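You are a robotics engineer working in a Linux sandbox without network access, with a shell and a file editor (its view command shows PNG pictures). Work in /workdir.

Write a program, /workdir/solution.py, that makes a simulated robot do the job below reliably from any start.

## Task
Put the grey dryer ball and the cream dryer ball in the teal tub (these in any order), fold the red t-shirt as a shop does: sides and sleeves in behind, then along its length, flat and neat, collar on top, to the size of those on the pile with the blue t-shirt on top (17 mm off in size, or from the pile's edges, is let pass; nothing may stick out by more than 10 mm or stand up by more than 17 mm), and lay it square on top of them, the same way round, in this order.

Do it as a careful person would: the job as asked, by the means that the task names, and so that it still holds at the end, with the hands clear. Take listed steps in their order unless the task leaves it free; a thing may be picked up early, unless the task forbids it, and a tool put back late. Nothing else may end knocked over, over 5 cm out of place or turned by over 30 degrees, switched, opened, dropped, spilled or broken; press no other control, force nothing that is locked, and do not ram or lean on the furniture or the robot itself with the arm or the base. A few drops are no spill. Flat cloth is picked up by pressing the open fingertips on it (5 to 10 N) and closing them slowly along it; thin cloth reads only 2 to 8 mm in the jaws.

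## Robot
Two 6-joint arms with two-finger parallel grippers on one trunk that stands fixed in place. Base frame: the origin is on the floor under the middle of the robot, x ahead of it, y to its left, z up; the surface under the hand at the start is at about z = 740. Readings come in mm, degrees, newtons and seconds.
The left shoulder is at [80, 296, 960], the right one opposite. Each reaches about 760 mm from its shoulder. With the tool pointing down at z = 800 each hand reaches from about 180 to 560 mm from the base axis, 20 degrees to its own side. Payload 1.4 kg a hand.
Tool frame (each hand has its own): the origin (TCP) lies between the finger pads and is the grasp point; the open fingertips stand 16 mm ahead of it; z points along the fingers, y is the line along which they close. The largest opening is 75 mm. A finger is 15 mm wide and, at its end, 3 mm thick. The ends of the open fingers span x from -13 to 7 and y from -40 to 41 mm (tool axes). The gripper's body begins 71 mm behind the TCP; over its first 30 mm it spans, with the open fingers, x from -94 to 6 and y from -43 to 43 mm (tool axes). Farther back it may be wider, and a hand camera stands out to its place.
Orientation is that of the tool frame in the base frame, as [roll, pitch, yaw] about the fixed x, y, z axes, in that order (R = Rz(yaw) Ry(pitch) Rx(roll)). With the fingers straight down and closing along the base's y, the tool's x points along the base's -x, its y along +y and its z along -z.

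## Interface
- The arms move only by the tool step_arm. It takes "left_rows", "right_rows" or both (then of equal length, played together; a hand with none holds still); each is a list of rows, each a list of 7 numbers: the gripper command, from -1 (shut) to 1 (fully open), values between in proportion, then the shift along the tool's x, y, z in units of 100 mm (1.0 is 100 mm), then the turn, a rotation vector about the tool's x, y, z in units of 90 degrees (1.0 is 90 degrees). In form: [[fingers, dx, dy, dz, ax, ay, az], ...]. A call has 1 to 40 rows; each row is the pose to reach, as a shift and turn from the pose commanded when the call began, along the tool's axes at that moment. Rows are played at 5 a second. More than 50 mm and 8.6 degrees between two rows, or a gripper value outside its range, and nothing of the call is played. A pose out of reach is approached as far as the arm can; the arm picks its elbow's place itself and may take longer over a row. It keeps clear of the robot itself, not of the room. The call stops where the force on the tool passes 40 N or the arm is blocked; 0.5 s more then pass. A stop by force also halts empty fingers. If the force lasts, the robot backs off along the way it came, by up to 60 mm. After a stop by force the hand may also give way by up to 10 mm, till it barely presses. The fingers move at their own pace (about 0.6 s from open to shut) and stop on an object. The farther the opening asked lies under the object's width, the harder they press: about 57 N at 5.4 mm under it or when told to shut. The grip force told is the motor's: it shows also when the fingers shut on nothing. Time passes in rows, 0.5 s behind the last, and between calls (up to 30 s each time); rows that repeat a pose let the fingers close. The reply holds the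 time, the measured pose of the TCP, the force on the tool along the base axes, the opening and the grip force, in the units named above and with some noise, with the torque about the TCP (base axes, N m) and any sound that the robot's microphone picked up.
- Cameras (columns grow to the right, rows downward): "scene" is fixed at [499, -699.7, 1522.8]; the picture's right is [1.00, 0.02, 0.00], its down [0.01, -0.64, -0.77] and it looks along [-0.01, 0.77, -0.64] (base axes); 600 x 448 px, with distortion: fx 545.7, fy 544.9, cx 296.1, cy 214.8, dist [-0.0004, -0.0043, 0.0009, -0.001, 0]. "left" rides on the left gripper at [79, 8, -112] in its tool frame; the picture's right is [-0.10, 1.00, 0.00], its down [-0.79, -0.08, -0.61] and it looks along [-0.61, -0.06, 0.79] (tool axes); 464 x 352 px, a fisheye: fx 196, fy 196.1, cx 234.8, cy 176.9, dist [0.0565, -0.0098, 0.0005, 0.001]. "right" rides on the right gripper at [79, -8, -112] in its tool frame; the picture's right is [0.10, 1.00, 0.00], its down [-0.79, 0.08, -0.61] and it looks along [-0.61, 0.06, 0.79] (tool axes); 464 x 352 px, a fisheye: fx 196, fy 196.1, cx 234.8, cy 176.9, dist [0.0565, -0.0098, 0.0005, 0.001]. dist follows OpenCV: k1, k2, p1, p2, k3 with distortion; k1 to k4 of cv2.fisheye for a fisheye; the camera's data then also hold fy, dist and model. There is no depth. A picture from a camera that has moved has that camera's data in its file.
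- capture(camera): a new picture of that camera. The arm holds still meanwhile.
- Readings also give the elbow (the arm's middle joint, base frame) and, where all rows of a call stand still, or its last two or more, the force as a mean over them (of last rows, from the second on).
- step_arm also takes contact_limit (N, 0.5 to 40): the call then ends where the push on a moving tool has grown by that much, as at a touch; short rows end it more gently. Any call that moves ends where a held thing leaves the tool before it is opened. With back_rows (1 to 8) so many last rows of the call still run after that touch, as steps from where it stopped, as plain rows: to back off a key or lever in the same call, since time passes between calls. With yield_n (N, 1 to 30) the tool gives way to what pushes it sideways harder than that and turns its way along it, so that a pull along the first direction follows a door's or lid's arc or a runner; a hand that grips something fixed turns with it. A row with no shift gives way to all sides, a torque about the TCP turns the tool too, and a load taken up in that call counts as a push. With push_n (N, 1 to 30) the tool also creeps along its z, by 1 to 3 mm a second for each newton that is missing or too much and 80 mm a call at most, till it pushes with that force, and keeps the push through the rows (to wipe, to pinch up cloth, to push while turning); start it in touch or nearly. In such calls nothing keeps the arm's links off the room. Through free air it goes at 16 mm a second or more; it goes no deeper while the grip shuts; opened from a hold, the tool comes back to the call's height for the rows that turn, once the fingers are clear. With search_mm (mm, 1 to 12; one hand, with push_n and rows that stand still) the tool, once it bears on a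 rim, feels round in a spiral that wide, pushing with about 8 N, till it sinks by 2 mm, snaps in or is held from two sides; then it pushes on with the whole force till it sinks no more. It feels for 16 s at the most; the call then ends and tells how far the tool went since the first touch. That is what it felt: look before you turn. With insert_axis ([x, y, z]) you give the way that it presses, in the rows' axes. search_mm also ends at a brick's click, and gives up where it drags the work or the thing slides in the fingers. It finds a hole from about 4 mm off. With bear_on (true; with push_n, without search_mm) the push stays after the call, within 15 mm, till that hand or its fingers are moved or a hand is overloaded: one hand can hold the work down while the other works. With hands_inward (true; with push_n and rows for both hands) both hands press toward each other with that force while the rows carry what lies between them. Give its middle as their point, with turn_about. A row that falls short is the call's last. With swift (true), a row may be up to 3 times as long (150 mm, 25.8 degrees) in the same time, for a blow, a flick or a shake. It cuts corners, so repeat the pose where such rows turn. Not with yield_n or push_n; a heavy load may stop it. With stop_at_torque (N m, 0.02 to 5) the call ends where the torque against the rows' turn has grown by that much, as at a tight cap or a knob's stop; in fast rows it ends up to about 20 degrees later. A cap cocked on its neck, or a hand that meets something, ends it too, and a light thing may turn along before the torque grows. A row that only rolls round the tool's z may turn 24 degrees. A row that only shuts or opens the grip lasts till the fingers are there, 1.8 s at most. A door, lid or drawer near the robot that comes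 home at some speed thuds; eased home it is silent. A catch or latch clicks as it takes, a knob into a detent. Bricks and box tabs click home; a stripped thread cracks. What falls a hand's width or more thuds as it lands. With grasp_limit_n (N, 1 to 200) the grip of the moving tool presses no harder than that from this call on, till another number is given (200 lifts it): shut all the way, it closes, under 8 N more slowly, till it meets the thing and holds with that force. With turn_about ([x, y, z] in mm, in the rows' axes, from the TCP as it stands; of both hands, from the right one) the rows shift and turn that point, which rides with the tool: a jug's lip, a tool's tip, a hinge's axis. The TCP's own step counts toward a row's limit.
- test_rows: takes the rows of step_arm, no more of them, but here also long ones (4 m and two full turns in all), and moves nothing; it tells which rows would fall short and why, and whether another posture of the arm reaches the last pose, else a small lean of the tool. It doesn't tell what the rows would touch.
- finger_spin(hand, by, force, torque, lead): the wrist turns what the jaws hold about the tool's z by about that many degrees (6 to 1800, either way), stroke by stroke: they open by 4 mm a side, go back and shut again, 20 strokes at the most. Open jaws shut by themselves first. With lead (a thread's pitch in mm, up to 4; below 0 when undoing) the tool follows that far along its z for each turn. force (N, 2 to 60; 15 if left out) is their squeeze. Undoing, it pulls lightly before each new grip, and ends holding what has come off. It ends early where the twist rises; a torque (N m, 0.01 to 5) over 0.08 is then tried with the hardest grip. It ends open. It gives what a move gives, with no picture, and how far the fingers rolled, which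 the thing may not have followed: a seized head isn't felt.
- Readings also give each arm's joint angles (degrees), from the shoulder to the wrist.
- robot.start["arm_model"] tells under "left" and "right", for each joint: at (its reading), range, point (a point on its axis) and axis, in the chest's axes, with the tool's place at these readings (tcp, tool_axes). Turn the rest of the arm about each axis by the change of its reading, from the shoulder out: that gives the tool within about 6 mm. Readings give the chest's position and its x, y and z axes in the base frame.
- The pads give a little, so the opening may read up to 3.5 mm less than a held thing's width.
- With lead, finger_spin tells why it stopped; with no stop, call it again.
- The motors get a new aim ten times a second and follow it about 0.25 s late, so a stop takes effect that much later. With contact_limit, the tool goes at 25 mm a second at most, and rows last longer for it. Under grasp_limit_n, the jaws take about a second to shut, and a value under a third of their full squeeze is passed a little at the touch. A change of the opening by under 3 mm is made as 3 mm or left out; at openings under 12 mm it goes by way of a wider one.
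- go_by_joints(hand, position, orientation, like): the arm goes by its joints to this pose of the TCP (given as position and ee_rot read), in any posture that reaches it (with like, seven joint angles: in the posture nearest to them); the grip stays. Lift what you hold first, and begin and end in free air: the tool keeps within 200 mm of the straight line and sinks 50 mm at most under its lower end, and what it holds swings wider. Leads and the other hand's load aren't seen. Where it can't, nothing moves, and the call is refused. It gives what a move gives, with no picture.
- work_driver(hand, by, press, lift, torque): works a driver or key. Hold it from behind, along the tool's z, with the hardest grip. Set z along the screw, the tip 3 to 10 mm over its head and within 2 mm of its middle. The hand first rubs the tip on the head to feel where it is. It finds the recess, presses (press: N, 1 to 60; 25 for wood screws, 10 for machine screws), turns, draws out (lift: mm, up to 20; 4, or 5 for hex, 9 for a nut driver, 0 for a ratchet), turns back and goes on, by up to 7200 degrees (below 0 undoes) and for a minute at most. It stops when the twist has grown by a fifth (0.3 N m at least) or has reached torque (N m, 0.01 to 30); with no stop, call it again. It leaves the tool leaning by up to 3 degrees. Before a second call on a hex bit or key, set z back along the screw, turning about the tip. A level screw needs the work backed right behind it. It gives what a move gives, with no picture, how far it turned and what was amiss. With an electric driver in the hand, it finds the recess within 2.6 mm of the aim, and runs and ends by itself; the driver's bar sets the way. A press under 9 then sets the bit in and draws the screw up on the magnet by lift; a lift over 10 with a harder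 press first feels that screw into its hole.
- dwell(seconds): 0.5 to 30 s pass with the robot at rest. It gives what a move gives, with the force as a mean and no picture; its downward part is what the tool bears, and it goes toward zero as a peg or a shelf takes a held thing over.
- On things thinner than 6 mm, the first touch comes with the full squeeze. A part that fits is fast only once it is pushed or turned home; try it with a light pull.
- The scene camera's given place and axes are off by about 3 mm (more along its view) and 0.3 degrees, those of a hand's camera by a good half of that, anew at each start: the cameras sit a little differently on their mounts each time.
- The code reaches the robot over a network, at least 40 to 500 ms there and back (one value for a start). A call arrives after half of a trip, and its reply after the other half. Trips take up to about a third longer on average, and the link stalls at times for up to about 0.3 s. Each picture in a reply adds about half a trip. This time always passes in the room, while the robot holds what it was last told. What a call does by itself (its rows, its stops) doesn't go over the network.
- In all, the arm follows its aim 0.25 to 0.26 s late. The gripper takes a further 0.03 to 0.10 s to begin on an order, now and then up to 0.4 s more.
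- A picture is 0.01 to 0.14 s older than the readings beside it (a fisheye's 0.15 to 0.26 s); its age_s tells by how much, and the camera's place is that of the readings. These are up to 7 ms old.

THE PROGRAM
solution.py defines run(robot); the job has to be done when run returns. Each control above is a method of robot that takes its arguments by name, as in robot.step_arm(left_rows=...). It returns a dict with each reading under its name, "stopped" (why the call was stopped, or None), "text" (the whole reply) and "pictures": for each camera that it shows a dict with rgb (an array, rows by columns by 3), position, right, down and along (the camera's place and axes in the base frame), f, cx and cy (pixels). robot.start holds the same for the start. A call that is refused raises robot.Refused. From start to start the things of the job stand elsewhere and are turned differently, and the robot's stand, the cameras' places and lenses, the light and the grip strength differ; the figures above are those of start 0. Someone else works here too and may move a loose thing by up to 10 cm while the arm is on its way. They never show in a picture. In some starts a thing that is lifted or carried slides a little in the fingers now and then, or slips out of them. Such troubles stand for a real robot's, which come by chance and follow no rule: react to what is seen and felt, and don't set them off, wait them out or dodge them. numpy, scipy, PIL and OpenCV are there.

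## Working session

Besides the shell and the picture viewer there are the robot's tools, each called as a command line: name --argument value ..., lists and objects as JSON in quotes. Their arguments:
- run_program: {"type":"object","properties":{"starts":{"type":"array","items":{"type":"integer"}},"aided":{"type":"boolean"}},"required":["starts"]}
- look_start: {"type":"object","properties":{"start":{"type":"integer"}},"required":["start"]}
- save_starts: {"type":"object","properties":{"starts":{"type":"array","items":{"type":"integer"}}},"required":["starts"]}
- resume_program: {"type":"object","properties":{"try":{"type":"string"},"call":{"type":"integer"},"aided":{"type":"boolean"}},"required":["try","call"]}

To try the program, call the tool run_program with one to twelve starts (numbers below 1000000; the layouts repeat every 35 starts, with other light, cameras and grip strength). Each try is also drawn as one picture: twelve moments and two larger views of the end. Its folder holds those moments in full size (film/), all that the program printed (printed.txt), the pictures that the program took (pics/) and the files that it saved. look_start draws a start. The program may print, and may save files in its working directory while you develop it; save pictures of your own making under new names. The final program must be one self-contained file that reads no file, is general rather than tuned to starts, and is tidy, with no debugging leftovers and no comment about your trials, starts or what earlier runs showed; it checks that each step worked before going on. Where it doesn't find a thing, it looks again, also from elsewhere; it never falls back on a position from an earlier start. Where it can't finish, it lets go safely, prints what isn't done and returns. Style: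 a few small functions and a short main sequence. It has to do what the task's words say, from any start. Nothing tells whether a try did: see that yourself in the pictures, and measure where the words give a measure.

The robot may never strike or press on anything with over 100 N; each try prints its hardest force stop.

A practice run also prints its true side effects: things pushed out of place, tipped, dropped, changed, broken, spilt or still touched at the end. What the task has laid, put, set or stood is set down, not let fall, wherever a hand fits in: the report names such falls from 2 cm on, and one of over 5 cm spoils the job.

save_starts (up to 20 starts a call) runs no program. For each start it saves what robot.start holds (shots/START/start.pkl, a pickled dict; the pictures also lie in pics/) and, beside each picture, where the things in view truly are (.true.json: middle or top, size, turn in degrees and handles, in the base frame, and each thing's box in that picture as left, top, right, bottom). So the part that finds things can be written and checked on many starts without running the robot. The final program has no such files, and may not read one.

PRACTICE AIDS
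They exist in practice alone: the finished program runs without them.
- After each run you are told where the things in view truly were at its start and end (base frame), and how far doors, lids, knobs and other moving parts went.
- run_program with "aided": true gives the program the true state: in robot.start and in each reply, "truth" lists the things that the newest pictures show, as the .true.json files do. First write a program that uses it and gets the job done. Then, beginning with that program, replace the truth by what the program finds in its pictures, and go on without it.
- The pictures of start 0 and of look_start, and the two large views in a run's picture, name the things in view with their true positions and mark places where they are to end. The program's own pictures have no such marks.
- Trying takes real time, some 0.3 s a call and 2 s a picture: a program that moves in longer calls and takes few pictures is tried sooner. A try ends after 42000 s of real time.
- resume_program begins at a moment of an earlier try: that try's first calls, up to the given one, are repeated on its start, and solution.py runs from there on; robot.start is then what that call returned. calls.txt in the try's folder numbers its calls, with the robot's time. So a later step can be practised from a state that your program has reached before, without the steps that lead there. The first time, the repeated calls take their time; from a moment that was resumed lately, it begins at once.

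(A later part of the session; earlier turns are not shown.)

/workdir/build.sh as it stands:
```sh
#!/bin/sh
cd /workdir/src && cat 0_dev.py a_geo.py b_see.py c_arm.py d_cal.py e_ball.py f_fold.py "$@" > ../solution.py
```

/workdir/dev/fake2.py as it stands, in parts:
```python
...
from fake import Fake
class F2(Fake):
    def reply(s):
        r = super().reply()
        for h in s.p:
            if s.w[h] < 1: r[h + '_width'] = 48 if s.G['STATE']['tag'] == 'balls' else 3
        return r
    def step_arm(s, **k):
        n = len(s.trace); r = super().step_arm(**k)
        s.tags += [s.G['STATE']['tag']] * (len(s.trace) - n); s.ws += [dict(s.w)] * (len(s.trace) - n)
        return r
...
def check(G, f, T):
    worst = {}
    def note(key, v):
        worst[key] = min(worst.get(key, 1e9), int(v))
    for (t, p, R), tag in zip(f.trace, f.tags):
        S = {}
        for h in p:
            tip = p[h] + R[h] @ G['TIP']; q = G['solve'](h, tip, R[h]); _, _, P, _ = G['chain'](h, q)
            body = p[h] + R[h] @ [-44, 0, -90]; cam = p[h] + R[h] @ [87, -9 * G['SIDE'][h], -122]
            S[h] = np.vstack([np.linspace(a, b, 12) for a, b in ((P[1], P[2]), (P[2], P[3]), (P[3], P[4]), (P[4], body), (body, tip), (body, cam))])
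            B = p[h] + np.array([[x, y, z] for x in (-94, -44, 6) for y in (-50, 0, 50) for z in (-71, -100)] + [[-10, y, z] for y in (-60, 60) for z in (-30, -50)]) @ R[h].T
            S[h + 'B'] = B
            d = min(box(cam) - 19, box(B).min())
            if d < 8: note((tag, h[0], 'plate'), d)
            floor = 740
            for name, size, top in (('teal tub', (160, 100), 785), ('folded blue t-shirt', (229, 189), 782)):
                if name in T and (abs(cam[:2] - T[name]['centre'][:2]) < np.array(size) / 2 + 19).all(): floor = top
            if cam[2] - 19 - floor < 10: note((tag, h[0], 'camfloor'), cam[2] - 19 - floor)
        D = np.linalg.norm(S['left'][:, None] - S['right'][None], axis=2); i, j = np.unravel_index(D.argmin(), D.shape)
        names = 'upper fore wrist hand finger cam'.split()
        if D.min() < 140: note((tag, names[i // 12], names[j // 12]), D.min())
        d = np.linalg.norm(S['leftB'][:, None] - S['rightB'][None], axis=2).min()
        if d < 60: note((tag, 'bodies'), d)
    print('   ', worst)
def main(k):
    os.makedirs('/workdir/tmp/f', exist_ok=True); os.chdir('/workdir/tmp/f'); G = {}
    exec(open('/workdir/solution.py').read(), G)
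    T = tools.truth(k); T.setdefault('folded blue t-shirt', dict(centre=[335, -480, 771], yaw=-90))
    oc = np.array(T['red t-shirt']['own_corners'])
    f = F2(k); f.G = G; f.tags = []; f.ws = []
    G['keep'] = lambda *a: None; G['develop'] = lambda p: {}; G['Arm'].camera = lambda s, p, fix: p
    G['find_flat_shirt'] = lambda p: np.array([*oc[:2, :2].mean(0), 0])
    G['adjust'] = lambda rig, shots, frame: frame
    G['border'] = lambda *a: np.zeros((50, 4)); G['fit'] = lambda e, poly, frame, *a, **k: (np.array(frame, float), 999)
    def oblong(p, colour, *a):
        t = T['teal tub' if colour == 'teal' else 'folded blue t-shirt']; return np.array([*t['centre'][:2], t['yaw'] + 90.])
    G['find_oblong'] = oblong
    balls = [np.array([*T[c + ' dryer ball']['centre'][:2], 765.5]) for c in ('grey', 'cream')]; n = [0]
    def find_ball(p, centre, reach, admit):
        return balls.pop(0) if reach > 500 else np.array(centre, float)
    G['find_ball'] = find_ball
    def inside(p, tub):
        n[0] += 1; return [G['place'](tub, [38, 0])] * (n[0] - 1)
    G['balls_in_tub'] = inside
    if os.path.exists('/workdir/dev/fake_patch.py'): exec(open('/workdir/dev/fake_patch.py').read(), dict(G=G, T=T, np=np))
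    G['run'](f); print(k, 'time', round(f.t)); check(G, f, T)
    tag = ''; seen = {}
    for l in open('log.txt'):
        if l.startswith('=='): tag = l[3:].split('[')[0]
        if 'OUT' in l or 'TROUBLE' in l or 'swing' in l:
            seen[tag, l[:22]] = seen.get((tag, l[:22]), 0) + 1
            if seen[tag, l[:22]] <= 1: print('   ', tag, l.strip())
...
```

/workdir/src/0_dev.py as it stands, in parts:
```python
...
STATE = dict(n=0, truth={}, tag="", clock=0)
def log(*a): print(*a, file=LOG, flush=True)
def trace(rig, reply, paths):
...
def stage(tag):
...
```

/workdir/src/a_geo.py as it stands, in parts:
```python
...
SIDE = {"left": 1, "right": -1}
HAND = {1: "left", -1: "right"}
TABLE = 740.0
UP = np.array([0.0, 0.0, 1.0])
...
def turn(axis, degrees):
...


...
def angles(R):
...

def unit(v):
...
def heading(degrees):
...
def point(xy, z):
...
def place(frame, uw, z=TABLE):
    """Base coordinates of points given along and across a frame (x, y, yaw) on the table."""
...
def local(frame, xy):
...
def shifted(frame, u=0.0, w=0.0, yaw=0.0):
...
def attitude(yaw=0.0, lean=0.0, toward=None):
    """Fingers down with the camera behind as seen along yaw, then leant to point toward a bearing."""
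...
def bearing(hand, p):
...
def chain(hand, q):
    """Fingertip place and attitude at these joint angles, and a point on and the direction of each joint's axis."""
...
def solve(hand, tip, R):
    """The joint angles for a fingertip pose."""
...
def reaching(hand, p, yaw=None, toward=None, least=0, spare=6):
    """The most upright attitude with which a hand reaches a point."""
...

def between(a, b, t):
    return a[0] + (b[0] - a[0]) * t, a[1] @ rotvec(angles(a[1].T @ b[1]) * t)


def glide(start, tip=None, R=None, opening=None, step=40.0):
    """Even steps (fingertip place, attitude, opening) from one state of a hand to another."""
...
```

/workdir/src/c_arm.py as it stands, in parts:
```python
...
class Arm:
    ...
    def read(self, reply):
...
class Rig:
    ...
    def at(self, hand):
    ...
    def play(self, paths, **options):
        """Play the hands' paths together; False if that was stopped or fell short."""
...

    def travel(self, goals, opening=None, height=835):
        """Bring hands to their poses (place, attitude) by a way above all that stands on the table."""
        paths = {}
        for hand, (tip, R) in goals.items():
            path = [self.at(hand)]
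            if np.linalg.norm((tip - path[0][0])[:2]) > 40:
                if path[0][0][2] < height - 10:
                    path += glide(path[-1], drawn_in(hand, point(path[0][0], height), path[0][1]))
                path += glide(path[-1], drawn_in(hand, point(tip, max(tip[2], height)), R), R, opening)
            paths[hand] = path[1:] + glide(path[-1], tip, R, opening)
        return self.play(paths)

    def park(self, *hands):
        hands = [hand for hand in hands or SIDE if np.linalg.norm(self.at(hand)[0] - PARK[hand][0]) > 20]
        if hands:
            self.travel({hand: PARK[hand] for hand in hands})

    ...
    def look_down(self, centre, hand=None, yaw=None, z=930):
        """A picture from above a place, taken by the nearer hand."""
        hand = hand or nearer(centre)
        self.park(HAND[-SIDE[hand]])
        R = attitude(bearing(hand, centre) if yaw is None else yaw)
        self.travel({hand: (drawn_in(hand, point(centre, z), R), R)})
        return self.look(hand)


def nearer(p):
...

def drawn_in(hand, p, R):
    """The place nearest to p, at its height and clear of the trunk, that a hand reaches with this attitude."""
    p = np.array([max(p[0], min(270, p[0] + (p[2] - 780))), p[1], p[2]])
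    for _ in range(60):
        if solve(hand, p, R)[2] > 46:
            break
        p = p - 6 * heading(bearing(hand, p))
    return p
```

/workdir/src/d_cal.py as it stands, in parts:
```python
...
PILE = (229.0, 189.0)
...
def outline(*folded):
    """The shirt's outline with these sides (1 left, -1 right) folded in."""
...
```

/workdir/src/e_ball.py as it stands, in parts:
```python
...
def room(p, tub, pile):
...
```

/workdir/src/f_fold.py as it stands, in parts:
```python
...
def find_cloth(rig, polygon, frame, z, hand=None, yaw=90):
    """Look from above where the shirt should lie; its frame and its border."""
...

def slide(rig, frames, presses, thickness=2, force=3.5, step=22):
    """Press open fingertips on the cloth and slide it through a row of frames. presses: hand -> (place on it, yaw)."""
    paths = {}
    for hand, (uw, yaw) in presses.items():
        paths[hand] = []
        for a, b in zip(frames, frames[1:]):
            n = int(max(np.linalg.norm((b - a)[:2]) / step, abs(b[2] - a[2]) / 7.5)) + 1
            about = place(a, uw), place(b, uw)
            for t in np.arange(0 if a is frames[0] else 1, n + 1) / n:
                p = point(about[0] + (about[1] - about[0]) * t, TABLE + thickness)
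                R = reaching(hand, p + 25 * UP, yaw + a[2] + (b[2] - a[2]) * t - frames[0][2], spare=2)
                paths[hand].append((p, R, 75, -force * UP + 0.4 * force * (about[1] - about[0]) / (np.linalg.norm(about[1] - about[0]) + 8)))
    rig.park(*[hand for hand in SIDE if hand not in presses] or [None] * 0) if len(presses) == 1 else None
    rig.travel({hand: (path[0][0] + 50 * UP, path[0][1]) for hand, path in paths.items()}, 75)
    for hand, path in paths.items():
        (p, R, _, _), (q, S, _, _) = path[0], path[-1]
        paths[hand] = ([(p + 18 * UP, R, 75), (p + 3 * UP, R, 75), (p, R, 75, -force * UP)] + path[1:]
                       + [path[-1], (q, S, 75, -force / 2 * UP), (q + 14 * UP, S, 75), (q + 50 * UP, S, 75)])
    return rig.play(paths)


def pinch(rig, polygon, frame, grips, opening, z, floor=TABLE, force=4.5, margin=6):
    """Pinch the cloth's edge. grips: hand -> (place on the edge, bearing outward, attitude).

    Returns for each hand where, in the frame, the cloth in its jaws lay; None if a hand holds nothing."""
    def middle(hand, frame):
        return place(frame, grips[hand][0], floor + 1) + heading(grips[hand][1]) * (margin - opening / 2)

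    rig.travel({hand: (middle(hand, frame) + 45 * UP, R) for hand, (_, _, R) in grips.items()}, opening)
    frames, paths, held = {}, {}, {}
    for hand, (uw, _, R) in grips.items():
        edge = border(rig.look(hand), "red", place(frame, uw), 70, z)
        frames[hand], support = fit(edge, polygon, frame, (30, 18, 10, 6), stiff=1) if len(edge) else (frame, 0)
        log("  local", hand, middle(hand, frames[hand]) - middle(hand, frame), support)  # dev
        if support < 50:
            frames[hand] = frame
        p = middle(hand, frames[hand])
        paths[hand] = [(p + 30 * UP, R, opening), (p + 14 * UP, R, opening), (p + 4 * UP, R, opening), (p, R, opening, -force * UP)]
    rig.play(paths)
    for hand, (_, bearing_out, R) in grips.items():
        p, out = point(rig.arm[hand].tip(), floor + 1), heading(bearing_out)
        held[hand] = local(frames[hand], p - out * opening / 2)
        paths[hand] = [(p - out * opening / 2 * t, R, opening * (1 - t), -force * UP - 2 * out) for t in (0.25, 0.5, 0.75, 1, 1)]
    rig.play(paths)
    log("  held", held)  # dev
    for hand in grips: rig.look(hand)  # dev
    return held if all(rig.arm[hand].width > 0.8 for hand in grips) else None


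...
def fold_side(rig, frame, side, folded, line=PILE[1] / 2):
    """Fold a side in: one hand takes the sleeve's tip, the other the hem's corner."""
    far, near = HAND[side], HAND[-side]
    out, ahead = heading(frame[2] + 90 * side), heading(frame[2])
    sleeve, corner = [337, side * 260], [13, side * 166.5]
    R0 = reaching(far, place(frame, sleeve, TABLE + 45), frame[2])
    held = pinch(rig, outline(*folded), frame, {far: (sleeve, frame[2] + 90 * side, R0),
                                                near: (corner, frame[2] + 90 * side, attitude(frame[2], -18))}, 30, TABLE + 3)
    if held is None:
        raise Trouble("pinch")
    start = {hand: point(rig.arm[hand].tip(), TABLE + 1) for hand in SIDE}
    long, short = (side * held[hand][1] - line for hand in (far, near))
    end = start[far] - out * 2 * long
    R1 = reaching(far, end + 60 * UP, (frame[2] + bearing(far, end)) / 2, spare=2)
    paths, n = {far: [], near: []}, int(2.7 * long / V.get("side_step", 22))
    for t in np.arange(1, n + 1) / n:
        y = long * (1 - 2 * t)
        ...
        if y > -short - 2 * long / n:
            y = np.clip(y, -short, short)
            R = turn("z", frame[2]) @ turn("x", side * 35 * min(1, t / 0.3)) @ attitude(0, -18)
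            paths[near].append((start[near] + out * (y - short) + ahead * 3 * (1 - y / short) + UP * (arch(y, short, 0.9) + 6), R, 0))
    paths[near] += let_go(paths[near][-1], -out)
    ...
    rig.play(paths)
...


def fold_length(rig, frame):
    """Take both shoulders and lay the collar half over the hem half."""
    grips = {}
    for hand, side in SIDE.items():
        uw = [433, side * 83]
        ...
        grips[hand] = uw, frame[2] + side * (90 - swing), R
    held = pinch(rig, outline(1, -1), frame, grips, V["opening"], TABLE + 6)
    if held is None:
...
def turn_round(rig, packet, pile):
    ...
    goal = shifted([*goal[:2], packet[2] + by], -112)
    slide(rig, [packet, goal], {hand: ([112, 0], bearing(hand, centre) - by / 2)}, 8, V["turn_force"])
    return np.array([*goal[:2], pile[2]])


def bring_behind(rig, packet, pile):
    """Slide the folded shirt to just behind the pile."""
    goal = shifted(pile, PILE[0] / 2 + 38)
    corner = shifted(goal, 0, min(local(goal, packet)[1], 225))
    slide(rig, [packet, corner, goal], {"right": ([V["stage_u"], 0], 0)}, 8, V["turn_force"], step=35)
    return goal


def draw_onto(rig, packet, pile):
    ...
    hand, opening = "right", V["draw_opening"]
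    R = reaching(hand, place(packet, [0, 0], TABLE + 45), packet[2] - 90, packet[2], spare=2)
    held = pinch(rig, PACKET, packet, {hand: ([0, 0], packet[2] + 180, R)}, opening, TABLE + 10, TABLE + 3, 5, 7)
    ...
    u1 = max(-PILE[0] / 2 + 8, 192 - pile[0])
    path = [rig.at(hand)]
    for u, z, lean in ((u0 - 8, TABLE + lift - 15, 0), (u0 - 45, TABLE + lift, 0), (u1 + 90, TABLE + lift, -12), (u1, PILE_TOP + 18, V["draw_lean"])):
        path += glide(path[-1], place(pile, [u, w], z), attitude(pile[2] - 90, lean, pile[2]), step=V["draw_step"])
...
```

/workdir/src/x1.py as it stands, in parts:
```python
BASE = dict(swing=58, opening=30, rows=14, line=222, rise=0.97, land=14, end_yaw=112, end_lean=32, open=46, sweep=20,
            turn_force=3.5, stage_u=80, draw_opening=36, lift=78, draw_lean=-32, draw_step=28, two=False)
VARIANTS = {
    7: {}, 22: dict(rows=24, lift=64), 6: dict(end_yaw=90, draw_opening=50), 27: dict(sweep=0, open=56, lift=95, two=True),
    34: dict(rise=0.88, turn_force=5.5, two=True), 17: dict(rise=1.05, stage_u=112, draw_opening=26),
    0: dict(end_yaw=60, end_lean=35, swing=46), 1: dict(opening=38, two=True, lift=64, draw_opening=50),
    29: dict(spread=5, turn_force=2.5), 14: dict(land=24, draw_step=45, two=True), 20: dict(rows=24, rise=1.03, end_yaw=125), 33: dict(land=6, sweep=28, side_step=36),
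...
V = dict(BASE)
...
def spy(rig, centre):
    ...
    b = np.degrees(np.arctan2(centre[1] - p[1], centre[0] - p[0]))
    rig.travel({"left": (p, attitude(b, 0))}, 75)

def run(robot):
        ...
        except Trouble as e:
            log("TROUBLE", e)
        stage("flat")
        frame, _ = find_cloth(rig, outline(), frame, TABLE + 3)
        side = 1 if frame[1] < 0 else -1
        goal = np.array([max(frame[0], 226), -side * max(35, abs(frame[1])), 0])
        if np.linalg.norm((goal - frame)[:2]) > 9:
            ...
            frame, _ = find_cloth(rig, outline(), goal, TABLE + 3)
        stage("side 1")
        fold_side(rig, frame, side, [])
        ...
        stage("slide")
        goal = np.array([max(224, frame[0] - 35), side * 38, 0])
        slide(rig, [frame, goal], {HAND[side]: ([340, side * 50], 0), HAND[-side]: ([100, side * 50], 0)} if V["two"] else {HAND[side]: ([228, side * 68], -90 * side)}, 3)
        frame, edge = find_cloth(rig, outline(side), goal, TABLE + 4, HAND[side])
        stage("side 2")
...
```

```bash
cd /workdir/src && python - <<'E'
s=open('c_arm.py').read()
i=s.index('    def travel'); j=s.index('    def park')
s=s[:i]+'''    def travel(self, goals, opening=None, height=835):
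        """Bring hands to their poses (place, attitude) by a way above all that stands on the table."""
        paths = {}
        for hand, (tip, R) in goals.items():
            path = [self.at(hand)]
            if np.linalg.norm((tip - path[0][0])[:2]) > 40 or np.linalg.norm(angles(R.T @ path[0][1])) > 40:
                if path[0][0][2] < height - 10:
                    path += glide(path[-1], *reachable(hand, point(path[0][0], height), path[0][1]))
                path += swing(hand, path[-1], *reachable(hand, point(tip, max(tip[2], height)), R), opening)
            paths[hand] = path[1:] + glide(path[-1], tip, R, opening)
        return self.play(paths)

'''+s[j:]
s=s.replace('''        R = attitude(bearing(hand, centre) if yaw is None else yaw)
        self.travel({hand: (drawn_in(hand, point(centre, z), R), R)})
''','''        self.travel({hand: reachable(hand, point(centre, z), attitude(bearing(hand, centre) if yaw is None else yaw))}, 75)
''')
s=s[:s.index('def drawn_in')]
open('c_arm.py','w').write(s)
s=open('a_geo.py').read()
s=s.replace('''def between(''','''def reachable(hand, p, R):
    """A pose near to the given one, at its height, that is clear of the trunk and within the joints' ranges."""
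    p = np.array([max(p[0], min(270, p[0] + p[2] - 790)), p[1], p[2]])
    for _ in range(60):
        if solve(hand, p, R)[2] < 48:
            p = p - 6 * heading(bearing(hand, p))
    limit = np.array([180, 180, 180, 80, 80, 105])
    return chain(hand, np.clip(solve(hand, p, R), -limit, limit))[:2]


def between(''')
s+='''
def swing(hand, start, tip, R, opening=None):
    """Like glide, but with the joints turning evenly."""
    q0, q1 = solve(hand, *start[:2]), solve(hand, tip, R)
    n = int(max(abs(q1 - q0).max() / 6, np.linalg.norm(tip - start[0]) / 40)) + 1
    return [(*chain(hand, q0 + (q1 - q0) * t)[:2], start[2] if opening is None else opening) for t in np.arange(1, n + 1) / n]

'''
open('a_geo.py','w').write(s)
s=open('f_fold.py').read()
i=s.index('def slide'); j=s.index('def pinch')
s=s[:i]+'''def slide(rig, frames, uw, hand=None, yaw=None, thickness=2, force=3.5, step=22):
    """Press the open fingertips on the cloth at uw and slide it through a row of frames."""
    places = [place(frame, uw, TABLE + thickness) for frame in frames]
    hand = hand or nearer(np.mean(places, 0))
    yaw = bearing(hand, np.mean(places, 0)) if yaw is None else yaw
    path = []
    for a, b, fa, fb in zip(places, places[1:], frames, frames[1:]):
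        n = int(max(np.linalg.norm(b - a) / step, abs(fb[2] - fa[2]) / 7.5)) + 1
        push = force * (0.4 * (b - a) / (np.linalg.norm(b - a) + 8) - UP)
        for t in np.arange(bool(path), n + 1) / n:
            p = a + (b - a) * t
            path.append((p, reaching(hand, p + 25 * UP, yaw + fa[2] + (fb[2] - fa[2]) * t - frames[0][2], spare=2), 75, push))
    (p, R, *_), (q, S, *_) = path[0], path[-1]
    rig.park(HAND[-SIDE[hand]])
    rig.travel({hand: (p + 45 * UP, R)}, 75)
    return rig.play({hand: [(p + 18 * UP, R, 75), (p + 3 * UP, R, 75), (p, R, 75, -force * UP), *path[1:], path[-1],
                            (q, S, 75, -force / 2 * UP), (q + 14 * UP, S, 75), (q + 45 * UP, S, 75)]})


def pull_to(rig, frame, goal, folded):
    """Slide the shirt, by the edge that leads, to a frame."""
    way = unit(local(frame, goal))
    slide(rig, [frame, goal], [225, 0] + way * [175, 55 if folded else 120], force=V.get("pull_force", 3.5))


'''+s[j:]
s=s.replace("sleeve, corner = [337, side * 260], [13, side * 166.5]","sleeve, corner = [337, side * 260], [16, side * 166.5]")
s=s.replace("R1 = reaching(far, end + 60 * UP, (frame[2] + bearing(far, end)) / 2, spare=2)","R1 = reaching(far, end - out * 16 + 45 * UP, frame[2], bearing(far, end), spare=2)")
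s=s.replace('''turn("x", side * 35 * min(1, t / 0.3)) @ attitude(0, -18)''','''turn("x", side * 35 * min(1, t / 0.3)) @ attitude(0, -18 + 6 * min(1, t / 0.3))''')
i=s.index('    grips = {}\n'); j=s.index('    held = pinch(rig, outline(1, -1)')
s=s[:i]+'''    grips = {hand: shoulder_grip(hand, frame, tub, pile) for hand in SIDE}
'''+s[j:]
s=s.replace('def fold_length(rig, frame):','''def shoulder_grip(hand, frame, tub, pile):
    """A grip on the strip's corner that closes as nearly along the strip as reach and the camera's room allow."""
    side = SIDE[hand]
    for slant in range(V["swing"], 19, -3):
        uw = [np.interp(slant, [20, 45, 58], [416, 428, 433]), side * np.interp(slant, [20, 45, 58], [94.5, 91, 83])]
        p = place(frame, uw, TABLE + 25) - heading(frame[2] + side * (90 - slant)) * 9
        R = reaching(hand, p, frame[2] - side * slant, least=24, spare=2)
        camera = p - 25 * UP + R @ [90, 0, -138]
        if camera[2] > TABLE + (72 if room(camera, tub, pile) < 35 else 42):
            break
    log("  swing", hand, slant, np.degrees(np.arccos(-R[2, 2])))  # dev
    return uw, frame[2] + side * (90 - slant), R


def fold_length(rig, frame, tub, pile):''')
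s=s.replace('''    slide(rig, [packet, goal], {hand: ([112, 0], bearing(hand, centre) - by / 2)}, 8, V["turn_force"])''','''    slide(rig, [packet, goal], [112, 0], hand, bearing(hand, centre) - by / 2, 8, V["turn_force"])''')
s=s.replace('''    slide(rig, [packet, corner, goal], {"right": ([V["stage_u"], 0], 0)}, 8, V["turn_force"], step=35)''','''    slide(rig, [packet, corner, goal], [V["stage_u"], 0], "right", 0, 8, V["turn_force"], step=35)''')
s=s.replace("goal = shifted(pile, PILE[0] / 2 + 38)","goal = shifted(pile, PILE[0] / 2 + 44)")
s=s.replace("R = reaching(hand, place(packet, [0, 0], TABLE + 45), packet[2] - 90, packet[2], spare=2)","R = reaching(hand, place(packet, [opening - 7, 0], TABLE + 45), packet[2] - 90, packet[2], least=V['pinch_lean'], spare=2)")
s=s.replace("    path = [rig.at(hand)]\n    for u, z, lean in ((u0 - 8, TABLE + lift - 15, 0), (u0 - 45, TABLE + lift, 0)","    path = [rig.at(hand)]\n    for u, z, lean in ((u0 - 8, TABLE + lift - 15, 14), (u0 - 45, TABLE + lift, 6)")
open('f_fold.py','w').write(s)
s=open('x1.py').read()
i=s.index('        goal = np.array([max(frame[0], 226)'); j=s.index('        stage("side 1")')
s=s[:i]+'''        goal = np.array([max(228, frame[0] - 48), -side * np.clip(abs(frame[1]), 34, 88), 0])
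        if np.linalg.norm((goal - frame)[:2]) > 9:
            pull_to(rig, frame, goal, False)
            frame, _ = find_cloth(rig, outline(), goal, TABLE + 3)
'''+s[j:]
i=s.index('        goal = np.array([max(224'); j=s.index('        frame, edge = find_cloth(rig, outline(side), goal')
s=s[:i]+'''        goal = np.array([goal[0], side * 34, 0])
        pull_to(rig, frame, goal, True)
'''+s[j:]
s=s.replace("fold_length(rig, frame)","fold_length(rig, frame, tub, pile)").replace(", two=True",", pinch_lean=0").replace("two=False","pinch_lean=12")
s=s.replace('rig.travel({"left": (p, attitude(b, 0))}, 75)','rig.travel({"left": reachable("left", p, attitude(b, 10))}, 75)')
s=s.replace('''            log("TROUBLE", e)
        stage("flat")''','''            log("TROUBLE", e); tub = np.array([*STATE["truth"]["teal tub"]["centre"][:2], 0])
        stage("flat")''')
s=s.replace("0: dict(end_yaw=60, end_lean=35, swing=46)","0: dict(end_yaw=135, end_lean=30, swing=46)")
open('x1.py','w').write(s)
E
cd /workdir && python - <<'E'
s=open('dev/fake2.py').read()
s=s.replace("        n = len(s.trace); r = super().step_arm(**k)\n","        n = len(s.trace); before = (dict(s.p), dict(s.R), dict(s.w)); r = super().step_arm(**k)\n        CALLS.append((s.k, s.G['STATE']['tag'], [before[:2]] + [t[1:] for t in s.trace[n:]], min(before[2]['left'], s.w['left']), min(before[2]['right'], s.w['right'])))\n")
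s=s.replace("class F2","CALLS = []\nclass F2").replace("f = F2(k);","f = F2(k); f.k = k;")
s=s.replace("or 'swing' in l:","or l.startswith('  swing'):")
s=s.replace("            floor = 740\n","            floor = 740\n            for name, size, top in (('teal tub', (160, 100), 785), ('folded blue t-shirt', (229, 189), 782)):\n                if (abs(tip[:2] - T[name]['centre'][:2]) < np.array(size) / 2 + 25).all() and tip[2] < top + 25: note((tag, h[0], 'tip ' + name[:4]), tip[2] - top)\n")
s=s.replace("if cam[2] - 19 - floor < 10:","if cam[2] - 19 - floor < 0:").replace("if D.min() < 140","if D.min() < 135")
s+="import pickle; pickle.dump(CALLS, open('/workdir/tmp/calls.pkl', 'wb'))\n"
open('dev/fake2.py','w').write(s)
E
./build.sh x1.py && python dev/fake2.py 7 22 6 27 34 17 0 1 29 14 20 33
```

```text
7 time 270
    {('balls', 'l', 'tip teal'): -27, ('side 1', 'hand', 'cam'): 94, ('side 1', 'fore', 'fore'): 124, ('side 1', 'finger', 'cam'): 110, ('side 2', 'fore', 'fore'): 127, ('side 2', 'cam', 'wrist'): 133, ('side 2', 'cam', 'hand'): 95, ('side 2', 'cam', 'finger'): 108, ('length', 'l', 'camfloor'): 0, ('draw', 'r', 'tip fold'): 21}
    length  swing left 49 42.0
    length  swing right 58 42.0
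22 time 282
    {('balls', 'l', 'tip teal'): -27, ('side 1', 'fore', 'fore'): 133, ('side 1', 'cam', 'hand'): 94, ('side 1', 'cam', 'finger'): 108, ('side 2', 'fore', 'fore'): 127, ('side 2', 'wrist', 'cam'): 133, ('side 2', 'hand', 'cam'): 95, ('side 2', 'finger', 'cam'): 108, ('length', 'r', 'camfloor'): 0, ('draw', 'r', 'tip fold'): 20}
    length  swing left 28 32.0
    length  swing right 49 42.0
6 time 267
    {('balls', 'l', 'tip teal'): -27, ('side 1', 'fore', 'fore'): 128, ('side 1', 'wrist', 'cam'): 133, ('side 1', 'hand', 'cam'): 95, ('side 1', 'finger', 'cam'): 108, ('side 2', 'fore', 'fore'): 127, ('side 2', 'cam', 'wrist'): 133, ('side 2', 'cam', 'hand'): 95, ('side 2', 'cam', 'finger'): 108, ('length', 'l', 'camfloor'): 0, ('draw', 'r', 'tip fold'): 20}
    length  swing left 49 42.0
    length  swing right 58 42.0
27 time 283
    {('balls', 'l', 'tip teal'): -27, ('side 1', 'fore', 'fore'): 133, ('side 1', 'cam', 'hand'): 94, ('side 1', 'cam', 'finger'): 108, ('side 2', 'fore', 'fore'): 127, ('side 2', 'wrist', 'cam'): 133, ('side 2', 'hand', 'cam'): 95, ('side 2', 'finger', 'cam'): 108, ('length', 'r', 'camfloor'): 0, ('draw', 'r', 'tip fold'): 20}
    length  swing left 28 32.0
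    length  swing right 49 42.0
34 time 270
    {('balls', 'l', 'tip teal'): -27, ('side 1', 'hand', 'cam'): 94, ('side 1', 'fore', 'fore'): 124, ('side 1', 'finger', 'cam'): 110, ('side 2', 'fore', 'fore'): 127, ('side 2', 'cam', 'wrist'): 133, ('side 2', 'cam', 'hand'): 95, ('side 2', 'cam', 'finger'): 108, ('length', 'l', 'camfloor'): 0, ('draw', 'r', 'tip fold'): 21}
    length  swing left 49 42.0
    length  swing right 58 42.0
17 time 282
    {('balls', 'l', 'tip teal'): -27, ('side 1', 'fore', 'fore'): 133, ('side 1', 'cam', 'hand'): 94, ('side 1', 'cam', 'finger'): 108, ('side 2', 'fore', 'fore'): 127, ('side 2', 'wrist', 'cam'): 133, ('side 2', 'hand', 'cam'): 95, ('side 2', 'finger', 'cam'): 108, ('length', 'r', 'camfloor'): 0, ('draw', 'r', 'tip fold'): 19}
    length  swing left 28 32.0
    length  swing right 49 42.0
0 time 278
    {('balls', 'l', 'tip teal'): -27, ('side 1', 'hand', 'cam'): 94, ('side 1', 'fore', 'fore'): 125, ('side 1', 'finger', 'cam'): 110, ('side 2', 'fore', 'fore'): 127, ('side 2', 'cam', 'wrist'): 133, ('side 2', 'cam', 'hand'): 95, ('side 2', 'cam', 'finger'): 108, ('length', 'r', 'camfloor'): -15, ('length', 'bodies'): 45, ('draw', 'r', 'tip fold'): 20}
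    length  swing left 46 40.00000000000001
    length  swing right 46 36.0
1 time 277
    {('balls', 'l', 'tip teal'): -27, ('side 1', 'fore', 'fore'): 127, ('side 1', 'wrist', 'cam'): 133, ('side 1', 'hand', 'cam'): 95, ('side 1', 'finger', 'cam'): 108, ('side 2', 'fore', 'fore'): 127, ('side 2', 'cam', 'wrist'): 133, ('side 2', 'cam', 'hand'): 95, ('side 2', 'cam', 'finger'): 108, ('length', 'bodies'): 57, ('draw', 'r', 'tip fold'): 21}
    length  swing left 49 42.0
    length  swing right 58 42.0
29 time 287
    {('balls', 'l', 'tip teal'): -27, ('side 1', 'cam', 'hand'): 94, ('side 1', 'fore', 'fore'): 127, ('side 1', 'cam', 'finger'): 99, ('side 2', 'fore', 'fore'): 127, ('side 2', 'wrist', 'cam'): 133, ('side 2', 'hand', 'cam'): 95, ('side 2', 'finger', 'cam'): 108, ('length', 'r', 'camfloor'): 0, ('length', 'l', 'camfloor'): -37, ('draw', 'r', 'tip fold'): 18}
    length  swing left 58 42.0
    length  swing right 49 42.0
14 time 289
    {('balls', 'l', 'tip teal'): -27, ('side 1', 'cam', 'hand'): 94, ('side 1', 'l', 'tip teal'): -67, ('side 1', 'fore', 'fore'): 127, ('side 1', 'cam', 'finger'): 99, ('side 2', 'fore', 'fore'): 127, ('side 2', 'wrist', 'cam'): 133, ('side 2', 'hand', 'cam'): 95, ('side 2', 'finger', 'cam'): 108, ('length', 'l', 'camfloor'): -9, ('length', 'r', 'camfloor'): 0, ('draw', 'r', 'tip fold'): 18}
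    length  swing left 25 29.999999999999993
    length  swing right 49 42.0
20 time 288
    {('balls', 'l', 'tip teal'): -27, ('side 1', 'fore', 'fore'): 127, ('side 1', 'cam', 'wrist'): 133, ('side 1', 'cam', 'hand'): 95, ('side 1', 'cam', 'finger'): 108, ('side 2', 'fore', 'fore'): 127, ('side 2', 'wrist', 'cam'): 133, ('side 2', 'hand', 'cam'): 95, ('side 2', 'finger', 'cam'): 108, ('length', 'r', 'camfloor'): 0, ('length', 'bodies'): 53, ('draw', 'r', 'tip fold'): 20}
    length  swing left 58 42.0
    length  swing right 49 42.0
33 time 280
    {('balls', 'l', 'tip teal'): -27, ('side 1', 'fore', 'fore'): 127, ('side 1', 'cam', 'wrist'): 133, ('side 1', 'cam', 'hand'): 81, ('side 1', 'cam', 'finger'): 103, ('side 2', 'fore', 'fore'): 127, ('side 2', 'wrist', 'cam'): 133, ('side 2', 'hand', 'cam'): 81, ('side 2', 'finger', 'cam'): 103, ('length', 'r', 'camfloor'): 0, ('draw', 'r', 'tip fold'): 19}
    length  swing left 55 40.00000000000001
    length  swing right 49 42.0
```

```bash
cd /workdir && ls && ls src dev runs && wc -l src/* && cat build.sh
```

```text
build.sh
calan.py
calan2.py
calfit.pkl
dev
fr.py
kin.py
log.txt
outline.py
pics
runs
shots
solution.py
src
start0
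tmp
tools.py
v
dev:
e1.py
e2.py
e3.py
e4.py
e5.py
e6.py
e7.py
fake.py
fake2.py
fix7.py
fold.py
lib.py
lib0.py
tops.py

runs:
003_start32
004_start10
004_start16
004_start28
005_start10
005_start28
006_start22
006_start25
006_start26
006_start6
006_start9
007_start21
007_start22
007_start27
007_start30
007_start34
007_start7
008_start7
009_start7

src:
0_dev.py
a_geo.py
b_see.py
c_arm.py
d_cal.py
e_ball.py
f_fold.py
x1.py
   28 src/0_dev.py
  149 src/a_geo.py
  158 src/b_see.py
  144 src/c_arm.py
  110 src/d_cal.py
  117 src/e_ball.py
  193 src/f_fold.py
   72 src/x1.py
  971 total
#!/bin/sh
cd /workdir/src && cat 0_dev.py a_geo.py b_see.py c_arm.py d_cal.py e_ball.py f_fold.py "$@" > ../solution.py
```

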